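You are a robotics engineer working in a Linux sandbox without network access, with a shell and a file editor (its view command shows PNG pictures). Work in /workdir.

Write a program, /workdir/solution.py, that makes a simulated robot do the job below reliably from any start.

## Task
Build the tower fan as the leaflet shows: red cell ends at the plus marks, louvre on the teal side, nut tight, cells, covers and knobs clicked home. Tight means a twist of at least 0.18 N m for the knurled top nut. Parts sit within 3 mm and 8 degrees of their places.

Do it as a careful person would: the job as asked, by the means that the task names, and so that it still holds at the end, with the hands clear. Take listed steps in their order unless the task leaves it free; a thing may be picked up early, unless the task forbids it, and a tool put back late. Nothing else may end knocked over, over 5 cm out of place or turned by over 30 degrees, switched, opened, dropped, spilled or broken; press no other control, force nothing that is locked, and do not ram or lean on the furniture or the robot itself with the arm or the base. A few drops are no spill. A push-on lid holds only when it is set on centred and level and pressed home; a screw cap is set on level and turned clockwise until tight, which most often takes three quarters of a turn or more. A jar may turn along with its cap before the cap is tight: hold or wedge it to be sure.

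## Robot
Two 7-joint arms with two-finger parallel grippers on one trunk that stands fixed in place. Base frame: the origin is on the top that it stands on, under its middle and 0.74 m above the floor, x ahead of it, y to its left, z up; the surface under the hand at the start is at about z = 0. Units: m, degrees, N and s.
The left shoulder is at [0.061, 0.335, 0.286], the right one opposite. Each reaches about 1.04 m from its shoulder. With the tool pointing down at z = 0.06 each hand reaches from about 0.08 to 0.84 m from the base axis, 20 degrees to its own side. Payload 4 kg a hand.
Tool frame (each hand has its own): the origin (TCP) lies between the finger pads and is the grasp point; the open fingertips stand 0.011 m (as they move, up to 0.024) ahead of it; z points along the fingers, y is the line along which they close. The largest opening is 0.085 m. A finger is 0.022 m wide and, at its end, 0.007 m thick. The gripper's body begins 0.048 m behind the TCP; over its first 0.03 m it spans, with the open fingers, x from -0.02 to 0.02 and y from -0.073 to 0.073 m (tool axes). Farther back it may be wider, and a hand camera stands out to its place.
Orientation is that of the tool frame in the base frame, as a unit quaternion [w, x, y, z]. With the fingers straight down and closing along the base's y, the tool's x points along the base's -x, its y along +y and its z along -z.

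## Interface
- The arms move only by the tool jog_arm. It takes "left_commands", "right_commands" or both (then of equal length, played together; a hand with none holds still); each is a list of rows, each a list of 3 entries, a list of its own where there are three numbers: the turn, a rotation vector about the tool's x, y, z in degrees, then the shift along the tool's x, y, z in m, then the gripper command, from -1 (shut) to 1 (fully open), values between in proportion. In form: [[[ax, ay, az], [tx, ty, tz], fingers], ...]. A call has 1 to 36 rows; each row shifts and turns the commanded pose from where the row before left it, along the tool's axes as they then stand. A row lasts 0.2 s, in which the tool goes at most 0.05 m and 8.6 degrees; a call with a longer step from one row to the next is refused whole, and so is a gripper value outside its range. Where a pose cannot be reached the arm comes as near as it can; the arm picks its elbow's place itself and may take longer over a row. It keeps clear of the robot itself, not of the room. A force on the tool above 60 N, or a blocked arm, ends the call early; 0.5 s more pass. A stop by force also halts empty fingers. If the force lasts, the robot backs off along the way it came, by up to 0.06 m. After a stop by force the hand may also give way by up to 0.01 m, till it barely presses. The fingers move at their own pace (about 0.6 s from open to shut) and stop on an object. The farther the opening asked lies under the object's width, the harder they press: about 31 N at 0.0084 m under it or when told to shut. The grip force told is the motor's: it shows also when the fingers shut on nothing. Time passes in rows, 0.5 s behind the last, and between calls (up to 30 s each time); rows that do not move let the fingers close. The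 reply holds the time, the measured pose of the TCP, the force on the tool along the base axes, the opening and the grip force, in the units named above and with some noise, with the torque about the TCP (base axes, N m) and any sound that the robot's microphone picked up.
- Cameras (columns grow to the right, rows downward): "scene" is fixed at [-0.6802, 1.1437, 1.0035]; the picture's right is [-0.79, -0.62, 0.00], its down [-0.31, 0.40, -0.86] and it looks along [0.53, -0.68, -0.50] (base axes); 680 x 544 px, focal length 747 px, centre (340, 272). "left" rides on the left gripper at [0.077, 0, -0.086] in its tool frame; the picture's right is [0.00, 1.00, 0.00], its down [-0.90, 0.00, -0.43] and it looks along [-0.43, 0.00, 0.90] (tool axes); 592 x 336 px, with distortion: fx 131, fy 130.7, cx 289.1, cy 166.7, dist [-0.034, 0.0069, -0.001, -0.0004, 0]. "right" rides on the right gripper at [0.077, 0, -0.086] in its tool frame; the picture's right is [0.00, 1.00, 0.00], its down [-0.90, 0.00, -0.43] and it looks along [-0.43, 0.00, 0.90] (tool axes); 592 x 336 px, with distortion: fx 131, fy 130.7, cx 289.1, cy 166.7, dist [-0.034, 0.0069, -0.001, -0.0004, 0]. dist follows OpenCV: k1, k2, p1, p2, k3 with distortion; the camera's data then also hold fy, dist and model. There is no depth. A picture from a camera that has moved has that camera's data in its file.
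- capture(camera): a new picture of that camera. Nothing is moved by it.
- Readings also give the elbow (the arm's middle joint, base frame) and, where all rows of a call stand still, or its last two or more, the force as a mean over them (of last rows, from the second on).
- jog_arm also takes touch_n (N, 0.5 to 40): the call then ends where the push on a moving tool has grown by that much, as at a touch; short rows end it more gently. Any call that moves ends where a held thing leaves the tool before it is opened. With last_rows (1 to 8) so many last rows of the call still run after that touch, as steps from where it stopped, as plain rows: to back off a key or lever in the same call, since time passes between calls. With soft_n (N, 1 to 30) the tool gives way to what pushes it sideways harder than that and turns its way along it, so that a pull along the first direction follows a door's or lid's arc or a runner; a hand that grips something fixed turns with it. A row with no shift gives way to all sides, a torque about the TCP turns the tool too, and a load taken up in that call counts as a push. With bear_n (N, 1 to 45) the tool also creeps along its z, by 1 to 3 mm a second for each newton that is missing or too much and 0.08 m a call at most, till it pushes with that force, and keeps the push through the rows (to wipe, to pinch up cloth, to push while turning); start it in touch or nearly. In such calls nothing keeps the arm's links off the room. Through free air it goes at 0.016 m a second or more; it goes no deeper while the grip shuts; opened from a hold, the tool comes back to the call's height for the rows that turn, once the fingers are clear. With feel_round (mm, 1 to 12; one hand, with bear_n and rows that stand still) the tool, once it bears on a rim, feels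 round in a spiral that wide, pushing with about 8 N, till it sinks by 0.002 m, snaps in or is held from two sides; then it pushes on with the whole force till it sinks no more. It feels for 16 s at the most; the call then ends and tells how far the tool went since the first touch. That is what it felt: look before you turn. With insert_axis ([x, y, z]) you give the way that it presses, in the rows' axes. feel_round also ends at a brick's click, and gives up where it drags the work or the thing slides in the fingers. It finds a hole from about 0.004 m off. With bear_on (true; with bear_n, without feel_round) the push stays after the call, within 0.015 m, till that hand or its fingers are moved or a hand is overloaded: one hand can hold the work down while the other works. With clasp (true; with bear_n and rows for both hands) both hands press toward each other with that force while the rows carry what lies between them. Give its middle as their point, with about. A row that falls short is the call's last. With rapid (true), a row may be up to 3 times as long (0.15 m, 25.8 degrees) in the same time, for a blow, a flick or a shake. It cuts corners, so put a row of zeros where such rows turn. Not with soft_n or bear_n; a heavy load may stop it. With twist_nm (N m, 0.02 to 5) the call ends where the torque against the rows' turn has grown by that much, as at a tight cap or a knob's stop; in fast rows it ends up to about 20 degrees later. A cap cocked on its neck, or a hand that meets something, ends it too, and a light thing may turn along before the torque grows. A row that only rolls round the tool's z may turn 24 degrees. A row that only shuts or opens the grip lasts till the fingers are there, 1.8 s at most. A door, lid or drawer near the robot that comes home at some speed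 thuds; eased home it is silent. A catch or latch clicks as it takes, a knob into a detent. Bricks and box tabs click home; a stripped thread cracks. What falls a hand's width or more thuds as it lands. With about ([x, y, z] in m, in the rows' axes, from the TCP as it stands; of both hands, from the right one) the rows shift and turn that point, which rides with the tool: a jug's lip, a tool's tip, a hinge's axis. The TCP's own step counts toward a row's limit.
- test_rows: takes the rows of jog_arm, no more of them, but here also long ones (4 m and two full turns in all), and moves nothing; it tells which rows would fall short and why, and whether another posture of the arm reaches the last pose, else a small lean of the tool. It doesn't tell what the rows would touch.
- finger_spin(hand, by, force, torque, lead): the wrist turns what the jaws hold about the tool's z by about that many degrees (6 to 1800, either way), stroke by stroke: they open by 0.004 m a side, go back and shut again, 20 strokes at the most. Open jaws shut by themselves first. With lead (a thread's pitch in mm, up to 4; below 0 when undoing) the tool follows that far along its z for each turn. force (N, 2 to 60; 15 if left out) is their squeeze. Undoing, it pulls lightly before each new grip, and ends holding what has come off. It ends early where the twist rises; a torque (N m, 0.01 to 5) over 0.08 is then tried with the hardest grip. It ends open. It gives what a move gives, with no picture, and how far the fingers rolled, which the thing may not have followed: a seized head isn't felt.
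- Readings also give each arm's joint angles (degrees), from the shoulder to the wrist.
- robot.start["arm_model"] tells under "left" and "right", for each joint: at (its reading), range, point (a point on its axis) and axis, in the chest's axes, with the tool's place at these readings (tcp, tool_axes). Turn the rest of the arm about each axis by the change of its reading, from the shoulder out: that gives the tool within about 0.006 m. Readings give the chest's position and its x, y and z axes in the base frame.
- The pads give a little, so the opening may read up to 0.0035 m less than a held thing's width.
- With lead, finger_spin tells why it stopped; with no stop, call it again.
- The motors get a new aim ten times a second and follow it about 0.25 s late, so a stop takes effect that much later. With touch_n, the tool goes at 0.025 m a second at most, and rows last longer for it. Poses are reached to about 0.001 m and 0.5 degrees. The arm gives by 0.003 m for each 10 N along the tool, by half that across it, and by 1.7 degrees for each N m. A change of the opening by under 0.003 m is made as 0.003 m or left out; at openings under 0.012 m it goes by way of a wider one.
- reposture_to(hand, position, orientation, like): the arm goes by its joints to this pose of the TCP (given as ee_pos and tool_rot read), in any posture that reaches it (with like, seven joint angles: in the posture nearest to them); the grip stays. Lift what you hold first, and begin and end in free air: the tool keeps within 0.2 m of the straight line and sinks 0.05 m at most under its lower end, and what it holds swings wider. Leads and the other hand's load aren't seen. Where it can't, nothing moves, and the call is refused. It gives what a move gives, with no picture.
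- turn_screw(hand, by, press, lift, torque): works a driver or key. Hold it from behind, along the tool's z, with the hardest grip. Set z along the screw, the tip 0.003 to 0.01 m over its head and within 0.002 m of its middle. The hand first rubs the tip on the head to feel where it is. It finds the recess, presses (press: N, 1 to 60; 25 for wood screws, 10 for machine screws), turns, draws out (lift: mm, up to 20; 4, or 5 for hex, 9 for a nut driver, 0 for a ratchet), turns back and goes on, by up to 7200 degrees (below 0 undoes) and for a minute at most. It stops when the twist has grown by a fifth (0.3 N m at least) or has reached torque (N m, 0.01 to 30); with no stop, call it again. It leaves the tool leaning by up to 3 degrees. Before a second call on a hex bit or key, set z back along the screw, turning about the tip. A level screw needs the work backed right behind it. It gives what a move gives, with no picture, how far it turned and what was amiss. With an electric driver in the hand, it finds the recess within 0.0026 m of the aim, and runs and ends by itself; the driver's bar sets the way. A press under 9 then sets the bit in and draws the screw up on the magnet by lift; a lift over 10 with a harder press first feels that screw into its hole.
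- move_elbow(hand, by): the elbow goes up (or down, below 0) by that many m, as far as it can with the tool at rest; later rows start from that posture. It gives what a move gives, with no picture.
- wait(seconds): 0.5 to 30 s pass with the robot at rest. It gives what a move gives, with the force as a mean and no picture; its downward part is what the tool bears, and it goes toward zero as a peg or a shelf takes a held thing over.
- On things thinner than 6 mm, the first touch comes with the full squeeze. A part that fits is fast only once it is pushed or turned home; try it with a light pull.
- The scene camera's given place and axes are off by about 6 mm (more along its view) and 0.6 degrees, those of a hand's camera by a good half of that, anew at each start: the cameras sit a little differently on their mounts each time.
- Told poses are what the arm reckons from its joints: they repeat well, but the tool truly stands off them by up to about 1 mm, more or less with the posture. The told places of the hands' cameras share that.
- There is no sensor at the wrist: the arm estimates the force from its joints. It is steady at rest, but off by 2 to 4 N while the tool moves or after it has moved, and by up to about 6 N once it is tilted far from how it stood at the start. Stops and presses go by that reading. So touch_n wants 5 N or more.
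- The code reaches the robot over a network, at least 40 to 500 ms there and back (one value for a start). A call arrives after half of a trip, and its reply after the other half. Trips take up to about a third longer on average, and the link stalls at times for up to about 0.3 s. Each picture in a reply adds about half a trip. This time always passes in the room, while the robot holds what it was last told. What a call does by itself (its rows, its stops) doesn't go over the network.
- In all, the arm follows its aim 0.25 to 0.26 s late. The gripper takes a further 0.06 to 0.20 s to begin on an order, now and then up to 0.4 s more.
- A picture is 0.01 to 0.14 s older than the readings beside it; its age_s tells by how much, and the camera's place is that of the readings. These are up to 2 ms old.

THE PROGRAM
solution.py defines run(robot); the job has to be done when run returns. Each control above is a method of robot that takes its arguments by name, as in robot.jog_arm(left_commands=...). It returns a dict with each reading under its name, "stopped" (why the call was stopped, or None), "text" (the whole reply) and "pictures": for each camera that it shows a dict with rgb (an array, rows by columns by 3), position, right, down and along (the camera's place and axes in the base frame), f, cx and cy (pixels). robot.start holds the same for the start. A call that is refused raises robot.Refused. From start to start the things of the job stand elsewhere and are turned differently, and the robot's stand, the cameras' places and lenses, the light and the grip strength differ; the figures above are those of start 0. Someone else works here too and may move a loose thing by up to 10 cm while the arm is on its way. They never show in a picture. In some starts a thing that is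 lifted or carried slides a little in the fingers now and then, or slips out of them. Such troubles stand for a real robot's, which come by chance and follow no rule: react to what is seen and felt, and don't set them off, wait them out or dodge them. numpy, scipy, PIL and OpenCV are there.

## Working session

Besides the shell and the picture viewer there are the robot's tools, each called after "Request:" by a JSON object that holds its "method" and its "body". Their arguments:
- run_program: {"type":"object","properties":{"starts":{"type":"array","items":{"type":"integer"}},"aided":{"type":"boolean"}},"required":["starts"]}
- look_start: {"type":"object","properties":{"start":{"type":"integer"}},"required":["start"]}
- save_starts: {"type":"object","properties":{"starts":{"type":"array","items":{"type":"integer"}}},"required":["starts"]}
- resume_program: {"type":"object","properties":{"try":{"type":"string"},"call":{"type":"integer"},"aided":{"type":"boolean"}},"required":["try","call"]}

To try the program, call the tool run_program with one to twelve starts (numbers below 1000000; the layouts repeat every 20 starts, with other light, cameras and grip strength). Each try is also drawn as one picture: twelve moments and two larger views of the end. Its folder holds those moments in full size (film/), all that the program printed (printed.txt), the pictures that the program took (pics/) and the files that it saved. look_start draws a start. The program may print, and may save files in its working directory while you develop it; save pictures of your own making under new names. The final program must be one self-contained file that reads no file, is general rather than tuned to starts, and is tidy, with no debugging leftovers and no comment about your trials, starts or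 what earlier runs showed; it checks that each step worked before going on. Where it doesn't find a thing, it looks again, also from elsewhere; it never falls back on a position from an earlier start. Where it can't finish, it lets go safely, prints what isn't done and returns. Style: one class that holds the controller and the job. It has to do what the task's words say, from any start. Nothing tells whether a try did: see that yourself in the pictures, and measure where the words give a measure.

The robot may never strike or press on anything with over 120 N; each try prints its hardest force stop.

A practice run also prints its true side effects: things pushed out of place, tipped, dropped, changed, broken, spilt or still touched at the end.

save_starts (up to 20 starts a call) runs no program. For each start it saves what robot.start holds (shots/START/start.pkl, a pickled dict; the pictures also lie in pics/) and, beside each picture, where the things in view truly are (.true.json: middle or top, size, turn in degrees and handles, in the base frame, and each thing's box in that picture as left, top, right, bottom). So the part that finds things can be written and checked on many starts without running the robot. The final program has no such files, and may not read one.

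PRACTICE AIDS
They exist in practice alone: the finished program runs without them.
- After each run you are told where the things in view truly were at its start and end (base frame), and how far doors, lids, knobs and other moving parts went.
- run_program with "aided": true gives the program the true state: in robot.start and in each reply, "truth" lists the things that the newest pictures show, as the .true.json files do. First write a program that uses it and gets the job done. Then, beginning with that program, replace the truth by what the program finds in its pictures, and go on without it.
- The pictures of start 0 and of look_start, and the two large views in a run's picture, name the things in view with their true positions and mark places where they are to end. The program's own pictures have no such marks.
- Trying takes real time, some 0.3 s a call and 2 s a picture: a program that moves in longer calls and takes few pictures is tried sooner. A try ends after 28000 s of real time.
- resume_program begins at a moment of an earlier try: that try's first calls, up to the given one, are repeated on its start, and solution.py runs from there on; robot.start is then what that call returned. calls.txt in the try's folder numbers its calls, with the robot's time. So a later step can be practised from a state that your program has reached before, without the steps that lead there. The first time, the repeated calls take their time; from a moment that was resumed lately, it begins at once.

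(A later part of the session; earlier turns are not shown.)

```bash
cd /workdir && ls runs | tail -40 && cat off.py && cat chk.sh && cat tails/log.py | head -120
```

```text
031_start167
031_start168
031_start169
031_start170
031_start171
031_start172
032_start173
032_start174
032_start175
032_start176
032_start177
032_start178
032_start179
032_start180
032_start181
032_start182
032_start183
032_start184
033_start185
033_start186
033_start187
033_start188
033_start189
033_start190
033_start191
033_start192
033_start193
033_start194
033_start195
033_start196
037_start197
037_start198
037_start199
037_start200
037_start201
037_start202
037_start203
037_start204
042_start200
042_start204
import sys,time,pickle,glob,os
for f in sorted(glob.glob('/workdir/src/[a-j]_*.py')): exec(compile(open(f).read(),f,'exec'))
from PIL import Image
from dev import tile
NAMES={'tower base':'base','ring motor':'motor','top plate':'plate','impeller drum':'drum','grooved side':'side','slatted louvre':'louvre','intake mesh':'mesh','knurled top nut':'nut','tower cell':'cell','cell cover':'cover','fluted knob':'knob','slotted block':'rack'}
def R(a,n=1,k=1000): return (np.asarray(a)*k).round(n).tolist()
def loadv(f,mounts=None):
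    d=pickle.load(open(f,'rb')); h=d['hand']; rd=d['read']; S=list(MAST)
    for o in HANDS: S+=arm_solids(Arm(*d['arms'][o][:5],[]),np.radians(rd[o+'_joint angles']))[:3 if o==h else None]
    m=mounts[h] if mounts else d['mount']
    return make_view(h,d,m,rd[h+'_gripper_width'],S),d
def truths(d):
    t=d['truth']; t=t['things'] if isinstance(t,dict) else t
    return [SimpleNamespace(kind=NAMES[u['name']],t=u,pose=standing(*u['centre'][:2],u['centre'][2]-(0.076 if 'base' in u['name'] else 0),u['yaw'])) for u in t if u['name'] in NAMES]
def draw(view,sets,centre=None,size=50,zoom=4,others=()):
    c=project(view,centre if centre is not None else sets[0][0].pose[:3,3]); x0,y0=int(c[0]-size),int(c[1]-size)
    M=np.array([[zoom,0,(-x0+.5)*zoom-.5],[0,zoom,(-y0+.5)*zoom-.5]],float)
    im=cv2.warpAffine(view.image,M,(2*size*zoom,)*2,flags=cv2.INTER_CUBIC).clip(0,255).astype(np.uint8)
    for S,col in zip(sets,[(255,0,255),(255,255,0),(0,255,255)]*9):
        p,_,rim=visible_outline(view,S,list(others))
        for q,r in zip(project(view,p)@M[:,:2].T+M[:,2],rim): cv2.circle(im,(int(q[0]*16),int(q[1]*16)),12 if r else 6,col,-1,cv2.LINE_AA,4)
    return im
def cal(run,tags=('spin',)):
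    V=[loadv(f,{h:np.zeros(6) for h in HANDS}) for f in sorted(glob.glob(run+'/cap*.pkl')) if any(t in f for t in tags)]
    out={}
    for h in HANDS:
        vs=[v for v,d in V if v.hand==h]; b=[t for v,d in V if v.hand==h for t in truths(d) if t.kind=='base'][-1]
        B=KINDS['base'].solids
        m,p,s=fit_mount(vs,B,b.pose,posed(b.pose,KINDS['base'].extras)); out[h]=(m,p,s,b.pose)
    return out

def mounts(run):
    f=run+'/mounts.pk'
    if not os.path.exists(f): o=cal(run,('spin','survey') if '010' in run or '009' in run else ('survey','take_base')); pickle.dump({h:o[h][0] for h in HANDS},open(f,'wb'))
    return pickle.load(open(f,'rb'))
def alltruth(V):
    out=[]
    for v,d in V:
        for t in truths(d):
            if not any(u.kind==t.kind and gap(u.pose,t.pose)[0]<0.004 for u in out): out.append(t)
    return out

def robot_from(f):
    """FanBuilder with the state stored in a capture."""
    src=''.join(open(g).read() for g in sorted(glob.glob('/workdir/src/[k-y]_*.py')))
    if 'FanBuilder' not in globals(): exec(compile(src,'cls','exec'),globals())
    d=pickle.load(open(f,'rb')); s=FanBuilder.__new__(FanBuilder); s.state=d.get('read'); s.arms={h:Arm(*a[:5],[]) for h,a in d['arms'].items()}
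    s.things=[Thing(k,p,h,e) for k,p,h,e in d['things']]
    for t in s.things: t.host=None if t.host is None else s.things[t.host]
    for t,n in zip(s.things,d.get('steps',[])): t.step=next((x for x in STEPS if x.name==n),None)
    s.base=next((t for t in s.things if t.kind=='base'),None); s.room=[Solid(*r) for r in d['room']]; s.walls_seen=d['walls_seen']
    s.held=d['held'] and SimpleNamespace(**dict(d['held'],part=s.things[d['held']['part']]))
    for k in ('bias','aim','jaws','mounts','last_seen'): setattr(s,k,dict(d.get(k,{})))
    s.rng=np.random.default_rng(0); s.rests={h:s.rest_posture(h) for h in HANDS}
    if 'hand' not in d: return s,None,d
    s.robot=SimpleNamespace(capture=lambda camera:dict(pictures={camera:d}))
    return s,s.look(d['hand']),d
#!/bin/bash
for d in runs/$1*; do echo "${d: -3} snaps $(grep -c 'snap' $d/log.txt) pops $(grep -c 'pop' $d/log.txt) tight $(grep finger_spin $d/log.txt | tail -2 | grep -c "0.25.*rose to the torque") $(grep -E "^[a-zA-Z]|LOST|Error" $d/log.txt | grep -v "^==\|has left the" | sed -E 's/ jog_arm.*//' | cut -c1-70 | tr '\n' ';')"; done

import pickle, time, os, sys, builtins, re, traceback
LOG=open('log.txt','w')
def print(*a): builtins.print(*a,file=LOG,flush=True)
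NAMES={'tower base':'base','ring motor':'motor','top plate':'plate','impeller drum':'drum','grooved side':'side','slatted louvre':'louvre','intake mesh':'mesh','knurled top nut':'nut','tower cell':'cell','cell cover':'cover','fluted knob':'knob'}
def R(a,n=1,k=1000): return (np.asarray(a)*k).round(n).tolist()
def short(t):
    t=re.sub(r'(left|right) joints allow a turn.*','',t); t=re.sub(r'stopped in row.*the force on the tool changed by as much as was asked.*','TOUCH',t)
    return re.sub(r'\s+',' ',' '.join(l for l in t.split('\n') if not re.match(r'(left|right)_|chest|clock',l)))[:400]
class Spy:
    def __init__(s,robot): s.r=robot; s.start=robot.start; s.Refused=robot.Refused; s.calls=0; s.last=None
    def __getattr__(s,name):
        def call(**a):
            s.calls+=1; s.last=getattr(s.r,name)(**a); return s.last
        return call
_fit=fit_shape
FITS=[]
def fit_shape(*a,**k):
    f=_fit(*a,**k); FITS.append(f); return f
_sighting=sighting
SIGHTS=[]
def sighting(*a,**k):
    f=_sighting(*a,**k); SIGHTS.append(f); return f
class Logged(FanBuilder):
    verbose=False; tag='survey'; truth=(); t_grasp=0; nominal=None
    def order(self, control, **a):
        try: r=FanBuilder.order(self,control,**a)
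        except Refusal as e: print('  REFUSED',self.robot.calls,control,R(a.get('position',[0]),0),a.get('like') and np.round(a['like']).tolist(),self.held and self.held.part.kind,str(e)[-60:]); raise
        except Setback as e:
            h=a.get('hand') or ('left' if 'left_commands' in a else 'right')
            print('  LOST',self.robot.calls,control,R(self.state[h+'_ee_pos'],0),'after',round(self.state['clock']-self.t_grasp,1),'s',short(self.state['text'])[:70]); raise
        h=a.get('hand') or ('left' if 'left_commands' in a else 'right')
        if self.verbose or r['stopped'] or 'heard' in r['text']:
            print('  #',self.robot.calls,control,{k:v for k,v in a.items() if 'commands' not in k and k not in('like','orientation','position','insert_axis')},R(r[h+'_ee_pos']),'z',self.held and R(self.load_pose()[2,3]),'F',r[h+'_contact_force'],'Tz',r[h+'_torque'][2],'w',r[h+'_gripper_width'],'|',short(r['text']))
        return r
    def move(self,hand,*p,**k):
        try: return FanBuilder.move(self,hand,*p,**k)
        except Setback as e:
            if 'short' in str(e): g=gap(self.tool(hand),self.aim[hand]); print('  SHORT',self.robot.calls,R(g[0]),round(g[1],1),k,R(self.aim[hand][:3,3],0),self.state[hand+'_joint angles'],short(self.state['text']))
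            raise
    def state_dict(self):
        return dict(things=[(t.kind,t.pose,t.host and self.things.index(t.host),t.seat) for t in self.things],steps=[t.step and t.step.name for t in self.things],room=[tuple(s) for s in self.room],walls_seen=self.walls_seen,
            held=self.held and dict(vars(self.held),part=self.things.index(self.held.part)),bias=dict(self.bias),aim=dict(self.aim),jaws=dict(self.jaws),last_seen=dict(self.last_seen),mounts=dict(self.mounts),arms={h:tuple(a) for h,a in self.arms.items()})
    def restore(self,d):
        self.things=[Thing(k,p,h,s) for k,p,h,s in d['things']]
        for t in self.things: t.host=None if t.host is None else self.things[t.host]
        for t,n in zip(self.things,d.get('steps',[])): t.step=next((s for s in STEPS if s.name==n),None)
        self.base=next((t for t in self.things if t.kind=='base'),None); self.room=[Solid(*r) for r in d['room']]; self.walls_seen=self.surveyed=d['walls_seen']; self.pecks=itertools.cycle(PECKS)
        self.held=d['held'] and SimpleNamespace(**dict(d['held'],part=self.things[d['held']['part']]))
        for k in ('bias','aim','jaws','mounts','last_seen'): setattr(self,k,dict(d.get(k,{})))
    def look(self,hand):
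        v=FanBuilder.look(self,hand); r=self.robot.last; d=dict(r['pictures'][hand]); t=r.get('truth') or []
        self.truth=t['things'] if isinstance(t,dict) else t
        d.update(truth=self.truth,read={k:v for k,v in self.state.items() if k not in('pictures','truth','arm_model')},hand=hand,tag=self.tag,mount=self.mounts[hand],**self.state_dict())
        pickle.dump(d,open(f'cap_{self.robot.calls:04d}_{self.tag}.pkl','wb'))
        return v
    def err(self,kind,pose):
        c=[t for t in self.truth if NAMES.get(t['name'])==kind]
        if not c: return ''
        P=[standing(*t['centre'][:2],t['centre'][2]-(0.076 if kind=='base' else 0),t['yaw']) for t in c]; k=int(np.argmin([gap(p,pose)[0] for p in P]))
        n=len(KINDS[kind].turns); per=360 if kind=='base' else 360/n
        return f"err {R(pose[:3,3]-P[k][:3,3])} yaw {0 if per<90 else round((yaw_of(pose)-c[k]['yaw']+per/2)%per-per/2,1)} tilt {tilt_of(pose):.1f}/{c[k]['tilt']}"
    def check_hold(self,view,*a):
        g=self.held.grasped; n=len(FITS); h=self.held
        try: return FanBuilder.check_hold(self,view,*a)
        finally: e=h.in_hand@inverse(g); print('  hold',self.robot.calls,[round(f.support,2) for f in FITS[n:]],round(FITS[n].evidence,2),'moved',R(h.in_hand[:3,3]-g[:3,3]),R(rotation_vector(e[:3,:3]),1,57.3),self.err(h.part.kind,view.told@inverse(CAMERA)@h.in_hand),'| nominal',self.nominal is not None and self.err(h.part.kind,view.told@inverse(CAMERA)@self.nominal)[4:])
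    def check_host(self,host,view):
        b=host.pose; n=len(FITS)
        try: return FanBuilder.check_host(self,host,view)
        finally: print('  tower' if host is self.base else '  rack',self.robot.calls,round(FITS[n].support,2),'moved',R(host.pose[:3,3]-b[:3,3]),self.err(host.kind,host.pose))
    def press(self,part,force):
        self.tag='press_'+part.kind; e=FanBuilder.press(self,part,force); print('  pressed',part.kind,force,'excess',R(e),'clicked',self.clicked); return e
    def bring_out(self,parts,seat):
        print('  BRING_OUT',self.robot.calls,[(R(p.pose[:3,3],0),round(tilt_of(p.pose))) for p in parts]); return FanBuilder.bring_out(self,parts,seat)
    def nudge(self,part):
        self.tag='take_'+part.kind; b=part.pose; self.verbose=True
        try: FanBuilder.nudge(self,part)
        finally: self.verbose=False; print('  NUDGE',self.robot.calls,part.kind,R(b[:3,3],0),R(part.pose[:3,3],0))
    def set_down(self,goals):
        p=self.held.part; FanBuilder.set_down(self,goals); print('  set down',p.kind,R(p.pose[:3,3],0),self.err(p.kind,p.pose))
    def aim_at(self,part,view):
        b=part.pose; n=len(FITS); m=len(SIGHTS)
        try: FanBuilder.aim_at(self,part,view)
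        finally: part.step or print('  aim',self.robot.calls,part.kind,[round(f.support,2) for f in FITS[n:n+2]],[round(f.score,2) for f in SIGHTS[m:]],'moved',R(part.pose[:3,3]-b[:3,3]),self.err(part.kind,part.pose))
    def grasp(self,plan,path):
        hand,part,grip=plan[:3]; print('  grasp',hand,'pitch',round(np.degrees(np.arcsin(path[-1][2,0]))),'/',round(np.degrees(np.arcsin(grip.pose[2,0]))),R(part.pose[:3,3],0),'w',R(grip.width,0),R(plan.opening,0),'cost',round(plan.cost,1)); self.t_grasp=self.state['clock']; self.nominal=inverse(grip.pose); FanBuilder.grasp(self,plan,path); self.tag='put_'+part.kind
    def take(self,parts,*a,**k):
        self.tag='take_'+(parts[0].kind if parts else ''); return FanBuilder.take(self,parts,*a,**k)
    def survey(self,*a,**k):
        self.tag='survey'; return FanBuilder.survey(self,*a,**k)
    def close_views(self,*a):
        self.tag=self.tag if 'drop' in self.tag else 'close'; return FanBuilder.close_views(self,*a)
    def circle_base(self,*a):
        self.tag='spin'; return FanBuilder.circle_base(self,*a)
    def insert(self,step):
        self.verbose=True; print('  home',R((self.base.pose@step.seat)[2,3])); return FanBuilder.insert(self,step)
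    def let_go(self,*a):
        self.verbose=False; self.tag='after_'+self.held.part.kind; return FanBuilder.let_go(self,*a)
    def tighten(self,nut):
        self.verbose=True; self.tag='tight'; FanBuilder.tighten(self,nut); self.verbose=False
    def recover(self,*a):
        self.verbose=False; print('  RECOVER',self.robot.calls); return FanBuilder.recover(self,*a)
    def inspect(self,name,place):
        self.tag='close'; f=FanBuilder.inspect(self,name,place); print('  INSPECT',self.robot.calls,name,R(place,0),'sup %.2f'%f.score,f.pose is not None and (R(f.pose[:3,3],0),self.err(name,f.pose))); return f
    def find_lost_parts(self,views):
        FanBuilder.find_lost_parts(self,views); print('  things',' '.join(f'{t.kind}({t.pose[0,3]*1000:.0f},{t.pose[1,3]*1000:.0f}'+(f',t{tilt_of(t.pose):.0f})' if tilt_of(t.pose)>10 else ')') for t in self.things if t.host is not self.base),'MISSING',[k for k in SEARCH_ORDER if self.missing(k)])
    def persist(self,name,*a):
        pickle.dump(self.state_dict(),open(f'state_{self.robot.calls:04d}.pkl','wb'))
        print('==',name,'call',self.robot.calls,'clock',self.state['clock'],'cpu',round(time.process_time())); return FanBuilder.persist(self,name,*a)
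```

```bash
cd /workdir && grep -n -A60 "== .*nut" runs/042_start204/log.txt | cut -c1-220 | head -90; cat runs/037_start204/printed.txt; cat runs/037_start200/printed.txt; ls runs/042_start204 | grep -i nut
```

```text
165:== nut call 428 clock 855.9 cpu 61
166-  BRING_OUT 428 [([123.0, -382.0, 10.0], 0)]
167-  aim 435 nut [0.43, 0.43] [0.5, 0.5, 0.5] moved [0.8, -0.1, -0.0] err [2.0, -0.5, -0.0] yaw 0 tilt 0.0/0
168-  grasp right pitch -42 / -42 [124.0, -382.0, 10.0] w 24.0 40.0 cost 2.2
169-  # 446 jog_arm {'touch_n': 7} [248.5, -5.9, 27.7] z 9.6 F [-0.6, -0.3, 1.7] Tz 0.07 w 0.0248 |  TOUCH
170-  aim 450 nut [0.59, 0.6] [0.73, 0.73] moved [0.3, -1.0, -0.0] err [1.3, 0.0, -0.0] yaw 0 tilt 0.0/0
171-  set down nut [240.0, -1.0, 10.0] err [1.3, 0.0, -0.0] yaw 0 tilt 0.0/0
172-  things base(218,-186) rack(387,-392) knob(181,-450) knob(280,-436) nut(240,-1) MISSING []
173-  aim 455 nut [0.59, 0.58] [0.74, 0.74] moved [-0.7, -1.4, -0.0] err [0.6, -1.3, -0.0] yaw 0 tilt 0.0/0
174-  grasp left pitch 0 / 0 [240.0, -2.0, 10.0] w 25.0 41.0 cost 0.5
175-  hold 463 [0.79, 0.81] 0.59 moved [-0.7, 0.5, -0.5] [-0.1, 0.0, -0.0] err [0.8, -1.1, -0.7] yaw 0 tilt 0.3/0 | nominal [1.6, -1.2, -1.2] yaw 0 tilt 0.4/0
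176-  tower 463 0.66 moved [0.4, 0.4, -0.4] err [0.8, -1.0, 0.1] yaw 0.4 tilt 0.0/0
177-  hold 466 [0.72, 0.72] 0.53 moved [-0.7, 0.4, -0.5] [-0.1, 0.1, -0.0] err [1.1, -1.1, -0.2] yaw 0 tilt 0.4/0 | nominal [1.9, -1.3, -0.6] yaw 0 tilt 0.3/0
178-  tower 466 0.66 moved [0.1, -0.1, -0.0] err [0.9, -1.1, 0.1] yaw 0.3 tilt 0.0/0
179-  home 149.6
180-  # 468 jog_arm {} [218.9, -185.9, 192.0] z 168.9 F [0.8, 0.7, 1.2] Tz -0.03 w 0.0252 | 
181-  # 469 jog_arm {'touch_n': 8} [218.7, -185.9, 179.1] z 156.0 F [1.4, -0.2, 2.5] Tz -0.02 w 0.0252 | 
182-  # 470 finger_spin {'hand': 'left', 'by': 360, 'force': 20, 'torque': 0.07, 'lead': 1.0} [218.2, -185.1, 178.2] z 155.1 F [1.1, 0.5, 1.2] Tz 0.04 w 0.0376 | fingers rolled: 360.0 strokes: 3
183-  # 474 jog_arm {} [217.9, -185.0, 217.6] z None F [0.7, -0.2, -0.4] Tz 0.14 w 0.0316 | 
184-  # 475 reposture_to {'hand': 'left'} [218.4, -186.7, 291.6] z None F [1.4, -0.2, -0.5] Tz 0.02 w 0.0316 | 
185-  # 476 jog_arm {} [218.3, -184.9, 220.1] z None F [0.6, 0.4, -0.2] Tz 0.16 w 0.0316 | 
186-  tower 477 0.7 moved [1.5, 0.4, 0.2] err [1.4, -0.7, 0.3] yaw 0.5 tilt 0.0/0
187-  # 478 jog_arm {} [219.3, -185.7, 220.0] z None F [-0.1, -0.5, -0.1] Tz 0.07 w 0.0316 | 
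188-  # 479 jog_arm {'touch_n': 15} [219.1, -185.0, 175.5] z None F [0.0, -0.8, 2.5] Tz 0.1 w 0.0316 | 
189-  # 480 finger_spin {'hand': 'left', 'by': 360, 'force': 20, 'torque': 0.07, 'lead': 1.0} [218.5, -185.1, 175.0] z None F [1.5, 0.6, -0.2] Tz 0.02 w 0.038 | fingers rolled: 360.0 strokes: 3
190-  # 481 jog_arm {'touch_n': 15} [218.7, -185.0, 175.9] z None F [1.4, -0.7, 0.7] Tz -0.01 w 0.0308 | 
191-  # 482 finger_spin {'hand': 'left', 'by': 360, 'force': 20, 'torque': 0.07, 'lead': 1.0} [218.5, -184.9, 175.4] z None F [2.0, -0.7, 0.5] Tz 0.09 w 0.0376 | fingers rolled: 360.0 strokes: 3
192-  # 483 jog_arm {'touch_n': 15} [218.5, -184.9, 175.4] z None F [2.0, -0.7, 0.5] Tz 0.07 w 0.0308 | 
193-  # 484 finger_spin {'hand': 'left', 'by': 360, 'force': 20, 'torque': 0.07, 'lead': 1.0} [219.4, -185.1, 174.6] z None F [1.3, -0.8, 0.2] Tz 0.04 w 0.038 | fingers rolled: 360.0 strokes: 3
194-  # 485 jog_arm {'touch_n': 15} [219.4, -185.1, 175.6] z None F [1.2, -1.1, -0.5] Tz 0.07 w 0.0308 | 
195-  # 486 finger_spin {'hand': 'left', 'by': 360, 'force': 20, 'torque': 0.07, 'lead': 1.0} [218.9, -184.6, 174.5] z None F [1.5, -1.3, 0.4] Tz 0.06 w 0.038 | fingers rolled: 360.0 strokes: 3
196-  # 487 jog_arm {'touch_n': 15} [219.1, -185.3, 176.0] z None F [0.3, 0.0, -0.3] Tz 0.08 w 0.0308 | 
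197-  # 488 finger_spin {'hand': 'left', 'by': 360, 'force': 20, 'torque': 0.07, 'lead': 1.0} [219.2, -184.4, 175.6] z None F [1.5, -0.9, 0.7] Tz 0.17 w 0.0376 | fingers rolled: 322.0 strokes: 4 stopped: the twist at the
198-  # 489 jog_arm {'touch_n': 15} [219.2, -184.3, 175.6] z None F [1.5, -1.0, 0.7] Tz 0.16 w 0.0308 | 
199-  # 490 finger_spin {'hand': 'left', 'by': 120, 'force': 20, 'torque': 0.25, 'lead': 1.0} [219.0, -185.1, 176.1] z None F [1.0, -0.2, 0.2] Tz 0.25 w 0.0376 | fingers rolled: 37.0 strokes: 2 stopped: the twist at the 
200-  # 491 jog_arm {'touch_n': 15} [219.2, -185.0, 175.2] z None F [1.6, 0.0, 1.1] Tz 0.25 w 0.0308 | 
201-  # 492 finger_spin {'hand': 'left', 'by': 120, 'force': 20, 'torque': 0.25, 'lead': 1.0} [219.1, -184.9, 175.1] z None F [0.4, 0.0, 0.5] Tz 0.16 w 0.0376 | fingers rolled: 1.0 strokes: 2 stopped: the twist at the wr
202-  # 493 jog_arm {} [218.9, -184.8, 220.4] z None F [0.5, -1.0, 0.5] Tz 0.16 w 0.0308 | 
203-== first knob call 493 clock 1175.2 cpu 71
204-  aim 498 knob [0.03, 0.73] [0.0, 0.71, 0.43] moved [-32.5, 44.4, 0.0] err [67.7, 58.1, 0.0] yaw 0 tilt 0.0/0
205-  aim 502 knob [0.66, 0.67] [0.71, 0.72] moved [0.1, -0.1, -0.0] err [67.8, 58.0, 0.0] yaw 0 tilt 0.0/0
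206-  grasp right pitch -24 / -24 [248.0, -392.0, 7.0] w 16.0 32.0 cost 1.9
207-  hold 511 [0.59, 0.64, 0.68] 0.36 moved [-0.4, 0.1, 0.1] [-0.1, 0.0, 0.0] err [14.1, 269.2, 185.2] yaw 0 tilt 0.2/0 | nominal [14.5, 269.2, 185.1] yaw 0 tilt 0.1/0
208-  tower 511 0.68 moved [-0.8, 1.9, -0.2] err [0.7, 0.2, 0.1] yaw -0.3 tilt 0.0/0
209-  hold 514 [0.55, 0.63, 0.65] 0.34 moved [-0.4, 0.1, 0.0] [-0.1, 0.1, 0.0] err [13.9, 271.0, 154.4] yaw 0 tilt 0.3/0 | nominal [14.4, 271.0, 154.2] yaw 0 tilt 0.3/0
210-  tower 514 0.6 moved [-0.1, -0.1, 0.0] err [0.5, 0.1, 0.1] yaw -0.5 tilt 0.0/0
211-  home 146.6
212-  # 516 jog_arm {} [200.1, -180.5, 184.6] z 161.5 F [1.2, -0.1, 2.1] Tz -0.02 w 0.0156 | 
213-  # 517 jog_arm {'touch_n': 14} [200.2, -180.4, 171.6] z 148.5 F [1.4, -2.1, 1.7] Tz -0.03 w 0.0156 | 
214-  tower 527 0.62 moved [0.7, -1.3, -0.1] err [1.2, -1.2, 0.0] yaw -0.6 tilt 0.0/0
215-  # 530 jog_arm {'touch_n': 34} [191.4, -179.2, 178.2] z None F [0.6, -0.5, 2.3] Tz 0.01 w 0.0 |  heard: snap TOUCH
216-  pressed knob 34 excess 0.4 clicked True
217-== second knob call 532 clock 1243.6 cpu 75
218-  aim 538 knob [0.66, 0.66] [0.72, 0.72] moved [0.5, 1.0, -0.0] err [1.3, 1.0, -0.0] yaw 0 tilt 0.0/0
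219-  grasp right pitch -24 / -24 [181.0, -449.0, 7.0] w 16.0 32.0 cost 2.0
220-  hold 546 [0.65, 0.71] 0.4 moved [-0.3, 0.1, 0.1] [-0.0, 0.1, 0.0] err [0.4, 0.5, -0.3] yaw 0 tilt 0.4/0 | nominal [0.7, 0.5, -0.3] yaw 0 tilt 0.4/0
221-  tower 546 0.66 moved [-0.2, 1.3, -0.1] err [1.0, 1.1, -0.0] yaw -0.4 tilt 0.0/0
222-  hold 549 [0.7, 0.72] 0.43 moved [-0.1, 0.3, 0.2] [-0.1, 0.0, 0.0] err [0.8, 1.0, 0.1] yaw 0 tilt 0.4/0 | nominal [1.1, 1.2, 0.3] yaw 0 tilt 0.4/0
223-  tower 549 0.6 moved [0.1, 0.0, 0.1] err [1.1, 1.1, 0.1] yaw -0.3 tilt 0.0/0
224-  home 146.6
225-  # 551 jog_arm {} [251.2, -190.8, 185.6] z 162.1 F [2.4, 0.4, 0.5] Tz 0.12 w 0.0152 | 
nut: the nut is not where it was
nut: the nut is not where it was
nut: the nut is not where it was
first knob: the base is not where it was
first knob: the base is not where it was
first knob: the base is not where it was
cap_0435_take_nut.pkl
cap_0450_after_nut.pkl
cap_0455_take_nut.pkl
cap_0463_put_nut.pkl
cap_0466_put_nut.pkl
```

```bash
cd /workdir && grep -A200 "== .*nut" runs/042_start200/log.txt | grep -E "BRING|grasp|set down|INSPECT|nut:|LOST|==" | cut -c1-200 | head -70
```

```text
== nut call 434 clock 823.5 cpu 65
  BRING_OUT 434 [([-32.0, -266.0, 10.0], 0)]
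  grasp left pitch 24 / 24 [-33.0, -267.0, 10.0] w 24.0 40.0 cost 2.1
  LOST 442 jog_arm [-33.0, -262.0, 73.0] after 6.5 s  stopped in row 3 (left hand): the held thing left the tool; the comma
nut: the nut has left the fingers
  INSPECT 530 nut [-32.0, -267.0, 10.0] sup 0.84 ([-27.0, -199.0, 10.0], 'err [0.5, 0.1, 0.0] yaw 0 tilt 180.0/180')
  INSPECT 559 nut [-27.0, -199.0, 10.0] sup 0.84 ([-27.0, -199.0, 10.0], 'err [0.4, -0.0, 0.0] yaw 0 tilt 180.0/180')
  BRING_OUT 559 [([-27.0, -199.0, 10.0], 180)]
  grasp right pitch -30 / 30 [-27.0, -198.0, 10.0] w 24.0 40.0 cost 2.4
  set down nut [315.0, 105.0, 12.0] err [342.0, 304.0, 2.1] yaw 0 tilt 90.0/180
  INSPECT 616 nut [315.0, 105.0, 10.0] sup 0.71 ([315.0, 104.0, 12.0], 'err [0.3, 0.3, 0.1] yaw 0 tilt 90.0/90')
  BRING_OUT 616 [([315.0, 104.0, 12.0], 90)]
  grasp left pitch 0 / 90 [316.0, 104.0, 12.0] w 24.0 40.0 cost 1.1
  set down nut [345.0, 90.0, 12.0] err [30.0, -14.0, 0.1] yaw 0 tilt 90.0/90
  INSPECT 665 nut [345.0, 90.0, 10.0] sup 0.63 ([345.0, 91.0, 12.0], 'err [0.7, -0.0, -0.9] yaw 0 tilt 90.0/90')
  BRING_OUT 665 [([345.0, 91.0, 12.0], 90)]
  grasp left pitch 0 / 90 [345.0, 91.0, 12.0] w 24.0 40.0 cost 1.1
  set down nut [330.0, 90.0, 12.0] err [-14.0, -1.0, -0.9] yaw 0 tilt 90.0/90
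  INSPECT 713 nut [330.0, 90.0, 10.0] sup 0.67 ([330.0, 89.0, 12.0], 'err [0.9, 0.2, 0.1] yaw 0 tilt 90.0/90')
  BRING_OUT 713 [([330.0, 89.0, 12.0], 90)]
  grasp right pitch 0 / 90 [329.0, 90.0, 12.0] w 24.0 40.0 cost 1.1
  set down nut [300.0, 120.0, 12.0] err [-29.0, 31.0, 0.1] yaw 0 tilt 90.0/90
  INSPECT 761 nut [300.0, 120.0, 10.0] sup 0.69 ([301.0, 119.0, 12.0], 'err [-0.3, 0.3, 0.1] yaw 0 tilt 90.0/90')
nut: no grip suits the nut
  INSPECT 838 nut [302.0, 120.0, 10.0] sup 0.65 ([301.0, 120.0, 12.0], 'err [-0.4, 0.6, 0.1] yaw 0 tilt 90.0/90')
  BRING_OUT 838 [([301.0, 120.0, 12.0], 90)]
  grasp right pitch 0 / 90 [300.0, 120.0, 12.0] w 24.0 40.0 cost 1.1
  set down nut [300.0, 105.0, 12.0] err [-1.0, -14.0, 0.1] yaw 0 tilt 90.0/90
  INSPECT 886 nut [300.0, 105.0, 10.0] sup 0.69 ([300.0, 106.0, 12.0], 'err [0.4, 0.6, 0.1] yaw 0 tilt 90.0/90')
  BRING_OUT 886 [([300.0, 106.0, 12.0], 90)]
  grasp right pitch 0 / 90 [300.0, 106.0, 12.0] w 24.0 40.0 cost 1.1
  set down nut [270.0, 105.0, 12.0] err [-30.0, 0.0, 0.1] yaw 0 tilt 90.0/90
  INSPECT 934 nut [270.0, 105.0, 10.0] sup 0.61 ([271.0, 104.0, 12.0], 'err [0.5, 0.4, -0.9] yaw 0 tilt 90.0/90')
  BRING_OUT 934 [([271.0, 104.0, 12.0], 90)]
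  grasp right pitch -24 / 66 [270.0, 104.0, 12.0] w 24.0 40.0 cost 2.0
  set down nut [330.0, 165.0, 10.0] err [60.0, 61.0, -3.0] yaw 0 tilt 0.0/90
  INSPECT 992 nut [330.0, 165.0, 10.0] sup 0.78 ([329.0, 164.0, 10.0], 'err [-0.3, 0.2, -0.0] yaw 0 tilt 0.0/0')
  grasp left pitch 0 / 0 [330.0, 164.0, 10.0] w 25.0 41.0 cost 0.5
== first knob call 1037 clock 2409.5 cpu 515
  grasp right pitch -24 / -24 [176.0, -457.0, 7.0] w 16.0 32.0 cost 2.0
== second knob call 1072 clock 2468.5 cpu 517
  grasp left pitch -24 / -24 [-47.0, -350.0, 7.0] w 16.0 32.0 cost 2.3
```

```bash
cd /workdir && cat src/c_parts.py && sed -n 1,140p src/d_planning.py
```

```text
# ---------------------------------------------------------------- the fan's parts
# The base's frame has its origin on the table, x toward the plus marks and the teal strip toward -y.
# Any other part's frame has its origin in the part's middle and z up as the part is built in.
# A kind has its shape (solids), the turns that leave it the same, the grips that build it in, the ways it can
# lie (rests), more that it takes up (extras), and coloured spots to know it by.

Grip = namedtuple("Grip", "pose width cost")
Kind = namedtuple("Kind", "colour solids turns grips rests extras spots", defaults=[[], []])
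Step = namedtuple("Step", "name kind seat entry slack release push spot")


def grips(width, low, yaws, pitches, cost=0.0, ahead=0):
    """Grips across `width` whose pads reach down to `low`, `ahead` of the part's middle (mm)."""
    result = []
    for yaw, pitch in itertools.product(yaws, pitches):
        rotation, lean = pointing_down(yaw, pitch), np.sin(np.radians(pitch))
        tip = spin(EZ, yaw) @ np.array([10 * lean + ahead, 0, low + 11 * abs(lean)]) * MM
        pose = frame(tip - rotation[:, 2] * fingertip(width * MM), rotation)
        result.append(Grip(pose, width * MM, cost + (pitch / 60) ** 2))
    return result


def flat_grips(width, depth, yaws):
    """Grips that take a lying panel near its end, by a corner of the pads that reaches `depth` past its middle."""
    result = []
    for pitch in (48, 56, 64, -28, -36, -46, -58):
        corner = 10 * abs(np.sin(np.radians(pitch))) + 11 * np.cos(np.radians(pitch))
        result += grips(width, 33, yaws, (pitch,), 2, np.sign(pitch) * (depth - corner))
    return result


def upright_turns(count):
    return [standing(0, 0, 0, yaw) for yaw in np.arange(count) * 360 / count]


def either_way_up(poses, axis):
    return poses + [pose @ frame(rotation=spin(axis, 180)) for pose in poses]


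ROUND, TWOFOLD, KEYED = upright_turns(24), upright_turns(2), upright_turns(1)
LENGTHWISE, CROSSWISE, ALL_ROUND = (0, 180), (90, 270), range(0, 360, 30)
LEANS = (0, 12, -12, 24, -24, 36, -36, 48, -48, 60)
PANEL_LEANS = tuple(lean for lean in LEANS if lean != 36)  # at that lean the camera sees a panel end-on
ROD_LEANS = (0, -35, -42, 55, 62)
SPARE_LEANS = (0, 24, -24, -30, 36, -36, -42, 48, 54, 60, 66)
UP, OVER, ON_SIDE, ON_END = np.eye(3), spin(EX, 180), spin(EX, 90), spin(EY, 90)
PANEL = slab(55, 3, (-58.5, 58.5))
PANEL_GRIPS = grips(55, 38, CROSSWISE, PANEL_LEANS) + flat_grips(55, 2.5, CROSSWISE)
GROOVES = [slab(0.2, 4.2, (-59, 59), 0, -5, y) for y in (-22.3, 22.3)]
RACKED = [("side", standing(-75 * MM, 0, 65 * MM, 180)), ("side", standing(-25 * MM, 0, 65 * MM))] + [
    (kind, frame((56 * MM, y * MM, 64.5 * MM), spin(EX, -3))) for kind, y in (("louvre", -21), ("mesh", 27))]
KINDS = {
    "base": Kind("white", [slab(108, 132, (2, 13.7), 12), peg(5.9, (13.7, 151.4))], KEYED,
                 grips(6, 122, ALL_ROUND, (0, -45, 45)) + grips(6, 135, ALL_ROUND, (0, -45, 45), 0.5), [UP],
                 [block((21.3 * s, 36.5 * s), (-30.3, 30.3), (13, 27)) for s in (-1, 1)]
                 + [block((-38, 38), (-68, -60), (0, 15))],
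                 [("teal", slab(70, 12, (9, 11), y=-65))]),
    "rack": Kind("dark", [slab(189, 75, (0, 6))], KEYED, [], [UP],
                 [slab(24, 44, (6, 24), x=x) for x in (-75, -25)]
                 + [slab(44, 16, (6, 24), x=56, y=y) for y in (-24, 24)]),
    "cell": Kind("green", [tube((-0.0325, 0, 0), (0.0325, 0, 0), 0.0088)], KEYED,
                 grips(18, -7, LENGTHWISE, LEANS + (30, -30)), [UP], spots=[("red", slab(10, 16, (0, 6), x=27))]),
    "cover": Kind("cream", [slab(75, 29, (-11, 11))], TWOFOLD,
                  grips(29, -6, LENGTHWISE, LEANS + (30, -30)), [UP, ON_SIDE, ON_END, OVER]),
    "motor": Kind("dark", [peg(39.5, (-8.5, 8.5))], either_way_up(ROUND, EX),
                  grips(40, -4, (0,), ROD_LEANS), [UP, ON_END], spots=[("black", peg(7, (7.5, 8.5)))]),
    "drum": Kind("blue", [peg(39, (-15.5, 15.5))], either_way_up(ROUND, EX),
                 grips(39, -10, (0,), ROD_LEANS), [UP, ON_END]),
    "side": Kind("white", [slab(10, 54, (-59, 59))] + GROOVES, either_way_up(KEYED, EX),
                 grips(54, 30, (0,), PANEL_LEANS) + grips(54, 30, (180,), PANEL_LEANS, 0.3)
                 + flat_grips(54, 4.5, LENGTHWISE), [UP, ON_END, ON_END.T, ON_SIDE]),
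    "louvre": Kind("teal", [PANEL], either_way_up(TWOFOLD, EX), PANEL_GRIPS, [ON_SIDE]),
    "mesh": Kind("pale", [PANEL], either_way_up(TWOFOLD, EX), PANEL_GRIPS, [ON_SIDE]),
    "plate": Kind("white", [slab(75, 58, (-8.5, 2.2))], TWOFOLD, grips(58, -8, LENGTHWISE, LEANS),
                  [UP, ON_END, OVER, spin(EX, 163)],
                  [peg(4, (2.2, 11), x) for x in (-26, 26)] + [slab(60, 44, (-11, -8.5))]),
    "nut": Kind("pale", [peg(24.2, (-1.5, 10)), peg(15, (-10, -1.5))], ROUND, grips(25, 0, (0,), (0,)),
                [UP, ON_END, OVER, spin(EY, 61)]),
    "knob": Kind("teal", [peg(14.8, (-7, 7))], ROUND, grips(16, -4, (0,), LEANS[:7]), [UP, ON_END, OVER]),
}


def bulk(thing):
    """All that a thing takes up where it is."""
    return posed(thing.pose, KINDS[thing.kind].solids + KINDS[thing.kind].extras)


def carrying(name, riders):
    """The base or the rack as one shape with the parts (kind and seat) that it carries."""
    kind = KINDS[name]
    shapes = [(KINDS[rider].colour, posed(seat, KINDS[rider].solids)) for rider, seat in riders]
    return kind._replace(solids=kind.solids + [solid for _, solids in shapes for solid in solids],
                         spots=kind.spots or [(colour, solids[0]) for colour, solids in shapes if colour != "white"])


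def limits_of(solids):
    """The lowest and the highest corner of the box round some solids."""
    reach = np.array([np.abs(solid.pose[:3, :3]) @ solid.half for solid in solids])
    middles = np.array([solid.pose[:3, 3] for solid in solids])
    return (middles - reach).min(0), (middles + reach).max(0)


def resting(kind, rotation):
    """The pose of a thing that rests on the table at the origin."""
    pose = frame(rotation=rotation)
    return raised(pose, -limits_of(posed(pose, kind.solids + kind.extras))[0][2])


def righted(kind, pose):
    """The pose the right way up, if the thing is the same either way up."""
    return max((pose @ turn for turn in kind.turns), key=lambda turned: turned[2, 2].round(1))


def nearest_rest(part):
    """The rest that is most like how a part lies, and by how many degrees they differ."""
    kind = KINDS[part.kind]
    cosines = [max(rest[2] @ (part.pose @ turn)[2, :3] for turn in kind.turns) for rest in kind.rests]
    return kind.rests[np.argmax(cosines)], np.degrees(np.arccos(min(max(cosines), 1)))


def is_between_pads(kind, in_hand, width):
    """Whether the fingers could hold a part at that pose in the tool's frame."""
    pads = np.array([(x, 0, z) for x in range(-11, 12, 2) for z in range(-36, 1, 2)]) * MM + fingertip(width) * EZ
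    return min(distance(solid, pads).min() for solid in posed(in_hand, kind.solids)) < 0


def spare_grips(part):
    """Grips of all sorts on a part as it lies."""
    kind, rest = KINDS[part.kind], frame(rotation=nearest_rest(part)[0])
    low, high = np.divide(limits_of(posed(rest, kind.solids[:1])), MM)
    floor = limits_of(posed(rest, kind.solids + kind.extras))[0][2] / MM
    depth = max(floor + min(2, (high[2] - floor) / 2 - 2.5), high[2] - 20)
    result = []
    for across, yaws in ((1, LENGTHWISE), (0, CROSSWISE)):
        width, end = high[across] - low[across], high[1 - across] - 14
        if width < WIDEST / MM - 6:
            for ahead in (0, 5, -5) if end < 12 else (0, end, -end):
                result += grips(width, depth, yaws, SPARE_LEANS, 0.3 * bool(ahead) + width / 150, ahead)
    return [grip._replace(pose=inverse(rest) @ grip.pose) for grip in result]


def make_step(name, kind, place, entry, slack, yaw=0, release=0, push=0, spot=(0, 0)):
    """Lengths in mm. A part meets the tower `entry` over its place, and is inside its guides at `slack` over it.

    It is let go `release` over its place, then pressed with `push` N on its top, at `spot` from its middle.
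    """
    seat = standing(*np.multiply(place, MM), yaw)
    return Step(name, kind, seat, entry * MM, slack * MM, release * MM, push, np.multiply(spot, MM))


CLICK, FIRM, HARDEST = 34, 14, 40
STEPS = [
    make_step("first cell", "cell", (0, -46.1, 23), 14, 7.5, push=CLICK),
    make_step("second cell", "cell", (0, 46.1, 23), 14, 7.5, push=CLICK),
    make_step("first cover", "cover", (0, -46.1, 25), 19, 6, push=CLICK),
    make_step("second cover", "cover", (0, 46.1, 25), 19, 6, push=CLICK),
    make_step("ring motor", "motor", (0, 0, 23), 138, 18, release=10),
    make_step("first drum", "drum", (0, 0, 48), 120, 8),
    make_step("second drum", "drum", (0, 0, 80), 88, 8),
    make_step("third drum", "drum", (0, 0, 112), 56, 8),
    make_step("first side", "side", (29, 0, 73), 13, 5, push=FIRM),
    make_step("second side", "side", (-29, 0, 73), 13, 5, yaw=180, push=FIRM),
    make_step("louvre", "louvre", (0, -22.4, 72.5), 118, 40, release=30, push=FIRM, spot=(0, -1)),
    make_step("mesh", "mesh", (0, 22.4, 72.5), 118, 40, release=30, push=FIRM, spot=(0, 1)),
    make_step("top plate", "plate", (0, 0, 137), 24, 3.5, push=FIRM, spot=(0, 21)),
    make_step("nut", "nut", (0, 0, 149.5), 13, 9.5, release=5),
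    make_step("first knob", "knob", (26.1, 0, 146.5), 9, 4.5, push=CLICK, spot=(2, 0)),
    make_step("second knob", "knob", (-26.1, 0, 146.5), 9, 4.5, push=CLICK, spot=(-2, 0)),
]


def touches(spot, yaws, pitches):
    """Poses of the shut fingers that rest on a spot from above, and what each costs."""
    poses, costs = [], []
    for yaw, pitch in itertools.product(yaws, pitches):
        rotation = pointing_down(yaw, pitch)
        poses.append(frame(spot + rotation @ (np.sign(pitch) * 10.5 * MM, 0, -fingertip(0)), rotation))
        costs.append((pitch / 45) ** 2)
    return np.array(poses), np.array(costs)


def presses(step):
    """The touches, in the base's frame, that press on a part in its seat.

    A knob jams unless the fingertips lie flat on it; a panel may wedge between them if it is in line with their gap.
    """
    spot = step.seat[:3, 3] + (*step.spot, limits_of(KINDS[step.kind].solids)[1][2])
    if step.kind == "knob":
        return touches(spot, range(0, 360, 15), (0,))
    return touches(spot, (30, 150, 210, 330) if step.kind in ("louvre", "mesh") else LENGTHWISE, LEANS)


# ---------------------------------------------------------------- planning

Way = namedtuple("Way", "poses joints cost")
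Plan = namedtuple("Plan", "hand part grip opening way cost")
JOINT_WEIGHTS = np.array([1.0, 1.0, 0.8, 0.8, 0.5, 0.5, 0.25])
SWIVELS = (0, -25, 25, -55, 55)
TIGHTEST = 1.0 * MM
HOVER = 0.045
CARRY_HEIGHT = 0.185
LEEWAY = 4 * MM  # over the table, from where a part is lowered by feel


def loosened(width):
    """The opening that lets go of a part."""
    return max(width + 6 * MM, 13 * MM)


def crowding(room):
    return 2 * (1 - room / 0.012).clip(0) ** 2


def best_way(arm, paths, beads, solids, near, bias=0.0):
    """The cheapest of some paths of tool poses (paths x poses x 4 x 4) with the posture at its start, or None."""
    if not len(paths):
        return None
    paths = np.array(paths)
    count, length = paths.shape[:2]
    room = clearance(solids, placed_beads(paths.reshape(-1, 4, 4), beads), beads[:, 3]).reshape(count, length).min(1)
    open_paths = np.flatnonzero(room > TIGHTEST)
    if not len(open_paths):
        return None
    index, joints = postures(arm, paths[open_paths, -1], SWIVELS)
    index = open_paths[index]
    cost = (crowding(room) + bias)[index]
    margin, wrist = np.full(len(index), np.inf), np.full(len(index), np.inf)
    for k in reversed(range(length)):
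        if not len(index):
            return None
        joints, reached = follow(arm, joints, paths[index, k], 3)
        margin = np.minimum(margin, limit_margin(arm, joints))
        wrist = np.minimum(wrist, np.minimum(np.abs(joints[:, 5]), joints[:, 3] - 0.2))
        keep = reached & (margin > np.radians(2)) & (wrist > np.radians(6))
        if k in (0, length - 1):
            free = arm_clearance(arm, joints[keep], solids, beads[-1:])
            cost[keep] += np.where(free > 4 * MM, 0.5 * crowding(free / 2.5), np.inf)
            keep &= np.isfinite(cost)
        index, joints, cost, margin, wrist = (a[keep] for a in (index, joints, cost, margin, wrist))
    if not len(index):
        return None
    cost += (1 - margin / np.radians(15)).clip(0) ** 2 + (1 - wrist / np.radians(25)).clip(0) ** 2
    cost += 0.12 * np.linalg.norm((joints - near) * JOINT_WEIGHTS, axis=1) + 0.3 * np.abs(joints[:, 2])
    cost += 4 * sum(np.abs(joints - posture).max(1) < 0.7 for posture in arm.shunned)
    best = np.argmin(cost)
    return Way(paths[index[best]], joints[best], float(cost[best]))


def line(a, b, count):
    """Poses along a straight line, with both ends."""
    return np.array([blend(a, b, share) for share in np.linspace(0, 1, count)])


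def way_down(at):
    """Poses that lead from afar to the hovering place over a tool pose, and from there straight down."""
    hover = raised(at, HOVER)
    return [shifted(hover, 0.04 * EZ - 0.03 * at[:3, 2]), hover, raised(at, HOVER / 2), at]


def sweep_is_free(arm, a, b, solids, beads, needed):
    """Whether the arm can swing straight from one posture to another."""
    joints = np.linspace(a, b, int(np.linalg.norm((b - a) * JOINT_WEIGHTS) / 0.03) + 3)
    tool = forward(arm, joints)[0][:, 7]
    along = unit(tool[-1] - tool[0])
    share = ((tool - tool[0]) @ along).clip(0, np.linalg.norm(tool[-1] - tool[0]))
    if np.linalg.norm(tool - tool[0] - np.outer(share, along), axis=1).max() > 0.15:
        return False
    if tool[:, 2].min() < min(tool[0, 2], tool[-1, 2]) - 0.035:
        return False
    return all(arm_clearance(arm, part, solids, beads).min() > needed for part in (joints[1::4], joints[1:-1]))


def tool_track(arm, a, b):
    """The tool's poses, a row apart, in a straight swing from one posture to another."""
    fine = tool_poses(*forward(arm, np.linspace(a, b, 200))[::2])
    shift = np.linalg.norm(np.diff(fine[:, :3, 3], axis=0), axis=1)
    turn = np.linalg.norm(rotation_vector(fine[:-1, :3, :3].transpose(0, 2, 1) @ fine[1:, :3, :3]), axis=1)
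    rows = np.r_[0, np.cumsum(np.maximum(shift / 0.04, np.degrees(turn) / 7))]
    return fine[np.searchsorted(rows, np.linspace(0, rows[-1], int(rows[-1]) + 2)[1:]).clip(0, 199)]


def can_trace(arm, joints, track, end, solids):
    """Whether the arm, moving its joints as little as it can, follows a track freely and ends near `end`."""
    trace = [joints]
    for pose in track:
        posture, reached = follow(arm, trace[-1][None], pose[None], 3)
        if not reached[0] or np.abs(posture[0] - trace[-1]).max() > 0.3:
            return False
        trace.append(posture[0])
    trace = np.array(trace)
    return (np.abs(trace[-1] - end).max() < np.radians(35) and limit_margin(arm, trace).min() > np.radians(4)
            and arm_clearance(arm, trace, solids, hand_beads(0)[-1:]).min() > 0.01)


def find_route(arm, start, goal, solids, beads, rng, direct):
    """Postures that lead from `start` to `goal` in free straight swings (in one only if `direct`), or None."""
    ends = np.array([start, goal])
    room = np.minimum(arm_clearance(arm, ends, solids, beads), 0.022) - 2 * MM
    if direct and sweep_is_free(arm, start, goal, solids, beads, room.min()):
        return [goal]
    for spread in (0.06, 0.12, 0.2):
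        seeds = start + rng.uniform(-0.15, 1.15, (120, 1)).clip(0, 1) * (goal - start)
        seeds += rng.normal(0, 2 * spread, seeds.shape)
        points, _, rotation = forward(arm, seeds)
        poses = tool_poses(points, rotation)
        poses[:, :2, 3] = (poses[:, :2, 3] + rng.normal(0, spread / 2, (120, 2))).clip((-0.2, -0.7), (0.45, 0.7))
        poses[:, 2, 3] = rng.uniform(0.16, 0.26 + spread, 120)
        nodes = follow(arm, seeds, poses, 4)[0]
        nodes = nodes[limit_margin(arm, nodes) > np.radians(5)]
        nodes = np.vstack([ends, nodes[arm_clearance(arm, nodes, solids, beads) > 0.025]])
        needed = np.r_[room, np.full(len(nodes) - 2, 0.02)]
        length = np.linalg.norm((nodes[:, None] - nodes) * JOINT_WEIGHTS, axis=2) + 0.5
        length[0, 1] = length[1, 0] = np.inf
        checked = set()
        for _ in range(150):
            before = dijkstra(length, indices=1, return_predecessors=True)[1]
            if before[0] < 0:
                break
            path = [0]
            while path[-1] != 1:
                path.append(before[path[-1]])
            for i, j in zip(path, path[1:]):
                if (i, j) not in checked and not sweep_is_free(
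                        arm, nodes[i], nodes[j], solids, beads, min(needed[i], needed[j])):
                    length[i, j] = length[j, i] = np.inf
                    break
                checked.add((i, j))
            else:
                return list(nodes[path[1:]])
    return None
```

```bash
cd /workdir && ls runs/042_start200 | grep -E "close|nut|state" | tr '\n' ' '; echo; ls runs/037_start204 runs/037_start204/pics | head -150 | tr '\n' ' '; grep -n capture runs/037_start204/calls.txt | tail -75 | head -5
```

```text
cap_0438_take_nut.pkl cap_0506_close.pkl cap_0510_close.pkl cap_0517_close.pkl cap_0522_close.pkl cap_0528_close.pkl cap_0536_close.pkl cap_0541_close.pkl cap_0547_close.pkl cap_0552_close.pkl cap_0557_close.pkl cap_0566_take_nut.pkl cap_0589_close.pkl cap_0597_close.pkl cap_0602_close.pkl cap_0610_close.pkl cap_0614_close.pkl cap_0620_take_nut.pkl cap_0639_close.pkl cap_0647_close.pkl cap_0651_close.pkl cap_0659_close.pkl cap_0663_close.pkl cap_0669_take_nut.pkl cap_0688_close.pkl cap_0696_close.pkl cap_0700_close.pkl cap_0707_close.pkl cap_0711_close.pkl cap_0719_take_nut.pkl cap_0738_close.pkl cap_0742_close.pkl cap_0747_close.pkl cap_0755_close.pkl cap_0759_close.pkl cap_0816_close.pkl cap_0824_close.pkl cap_0828_close.pkl cap_0832_close.pkl cap_0836_close.pkl cap_0845_take_nut.pkl cap_0863_close.pkl cap_0867_close.pkl cap_0872_close.pkl cap_0880_close.pkl cap_0884_close.pkl cap_0893_take_nut.pkl cap_0911_close.pkl cap_0916_close.pkl cap_0920_close.pkl cap_0928_close.pkl cap_0932_close.pkl cap_0941_take_nut.pkl cap_0968_close.pkl cap_0972_close.pkl cap_0980_close.pkl cap_0985_close.pkl cap_0990_close.pkl cap_1000_take_nut.pkl cap_1008_put_nut.pkl cap_1011_put_nut.pkl state_0002.pkl state_0055.pkl state_0089.pkl state_0124.pkl state_0154.pkl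 state_0188.pkl state_0210.pkl state_0233.pkl state_0255.pkl state_0280.pkl state_0310.pkl state_0343.pkl state_0374.pkl state_0403.pkl state_0434.pkl state_1037.pkl state_1072.pkl 
runs/037_start204: calls.txt film film.png pics printed.txt solution.py  runs/037_start204/pics: 000_left.json 000_left.png 000_right.json 000_right.png 000_scene.json 000_scene.png 008_left.json 008_left.png 011_left.json 011_left.png 016_left.json 016_left.png 020_left.json 020_left.png 025_right.json 025_right.png 028_right.json 028_right.png 033_right.json 033_right.png 037_right.json 037_right.png 041_right.json 041_right.png 043_right.json 043_right.png 046_right.json 046_right.png 048_right.json 048_right.png 058_left.json 058_left.png 060_left.json 060_left.png 063_left.json 063_left.png 065_left.json 065_left.png 073_right.json 073_right.png 082_right.json 082_right.png 086_right.json 086_right.png 097_right.json 097_right.png 106_right.json 106_right.png 115_right.json 115_right.png 119_right.json 119_right.png 130_right.json 130_right.png 142_left.json 142_left.png 151_left.json 151_left.png 154_left.json 154_left.png 165_left.json 165_left.png 174_left.json 174_left.png 185_left.json 185_left.png 188_left.json 188_left.png 201_left.json 201_left.png 214_right.json 214_right.png 224_right.json 224_right.png 227_right.json 227_right.png 239_left.json 239_left.png 249_left.json 249_left.png 252_left.json 252_left.png 263_left.json 263_left.png 272_left.json 272_left.png 275_left.json 275_left.png 287_left.json 287_left.png 298_left.json 298_left.png 301_left.json 301_left.png 313_right.json 313_right.png 321_right.json 321_right.png 324_right.json 324_right.png 337_left.json 337_left.png 349_right.json 349_right.png 357_right.json 357_right.png 360_right.json 360_right.png 372_left.json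 372_left.png 382_right.json 382_right.png 391_right.json 391_right.png 394_right.json 394_right.png 404_right.json 404_right.png 413_right.json 413_right.png 422_right.json 422_right.png 425_right.json 425_right.png 436_right.json 436_right.png 444_right.json 444_right.png 453_right.json 453_right.png 456_right.json 456_right.png 468_left.json 468_left.png 481_right.json 481_right.png 487_left.json 487_left.png 492_left.json 492_left.png 495_left.json 402:402 817.9 s capture
410:410 834.1 s capture
413:413 837.6 s capture
425:425 861.1 s capture
437:437 894.8 s capture
```

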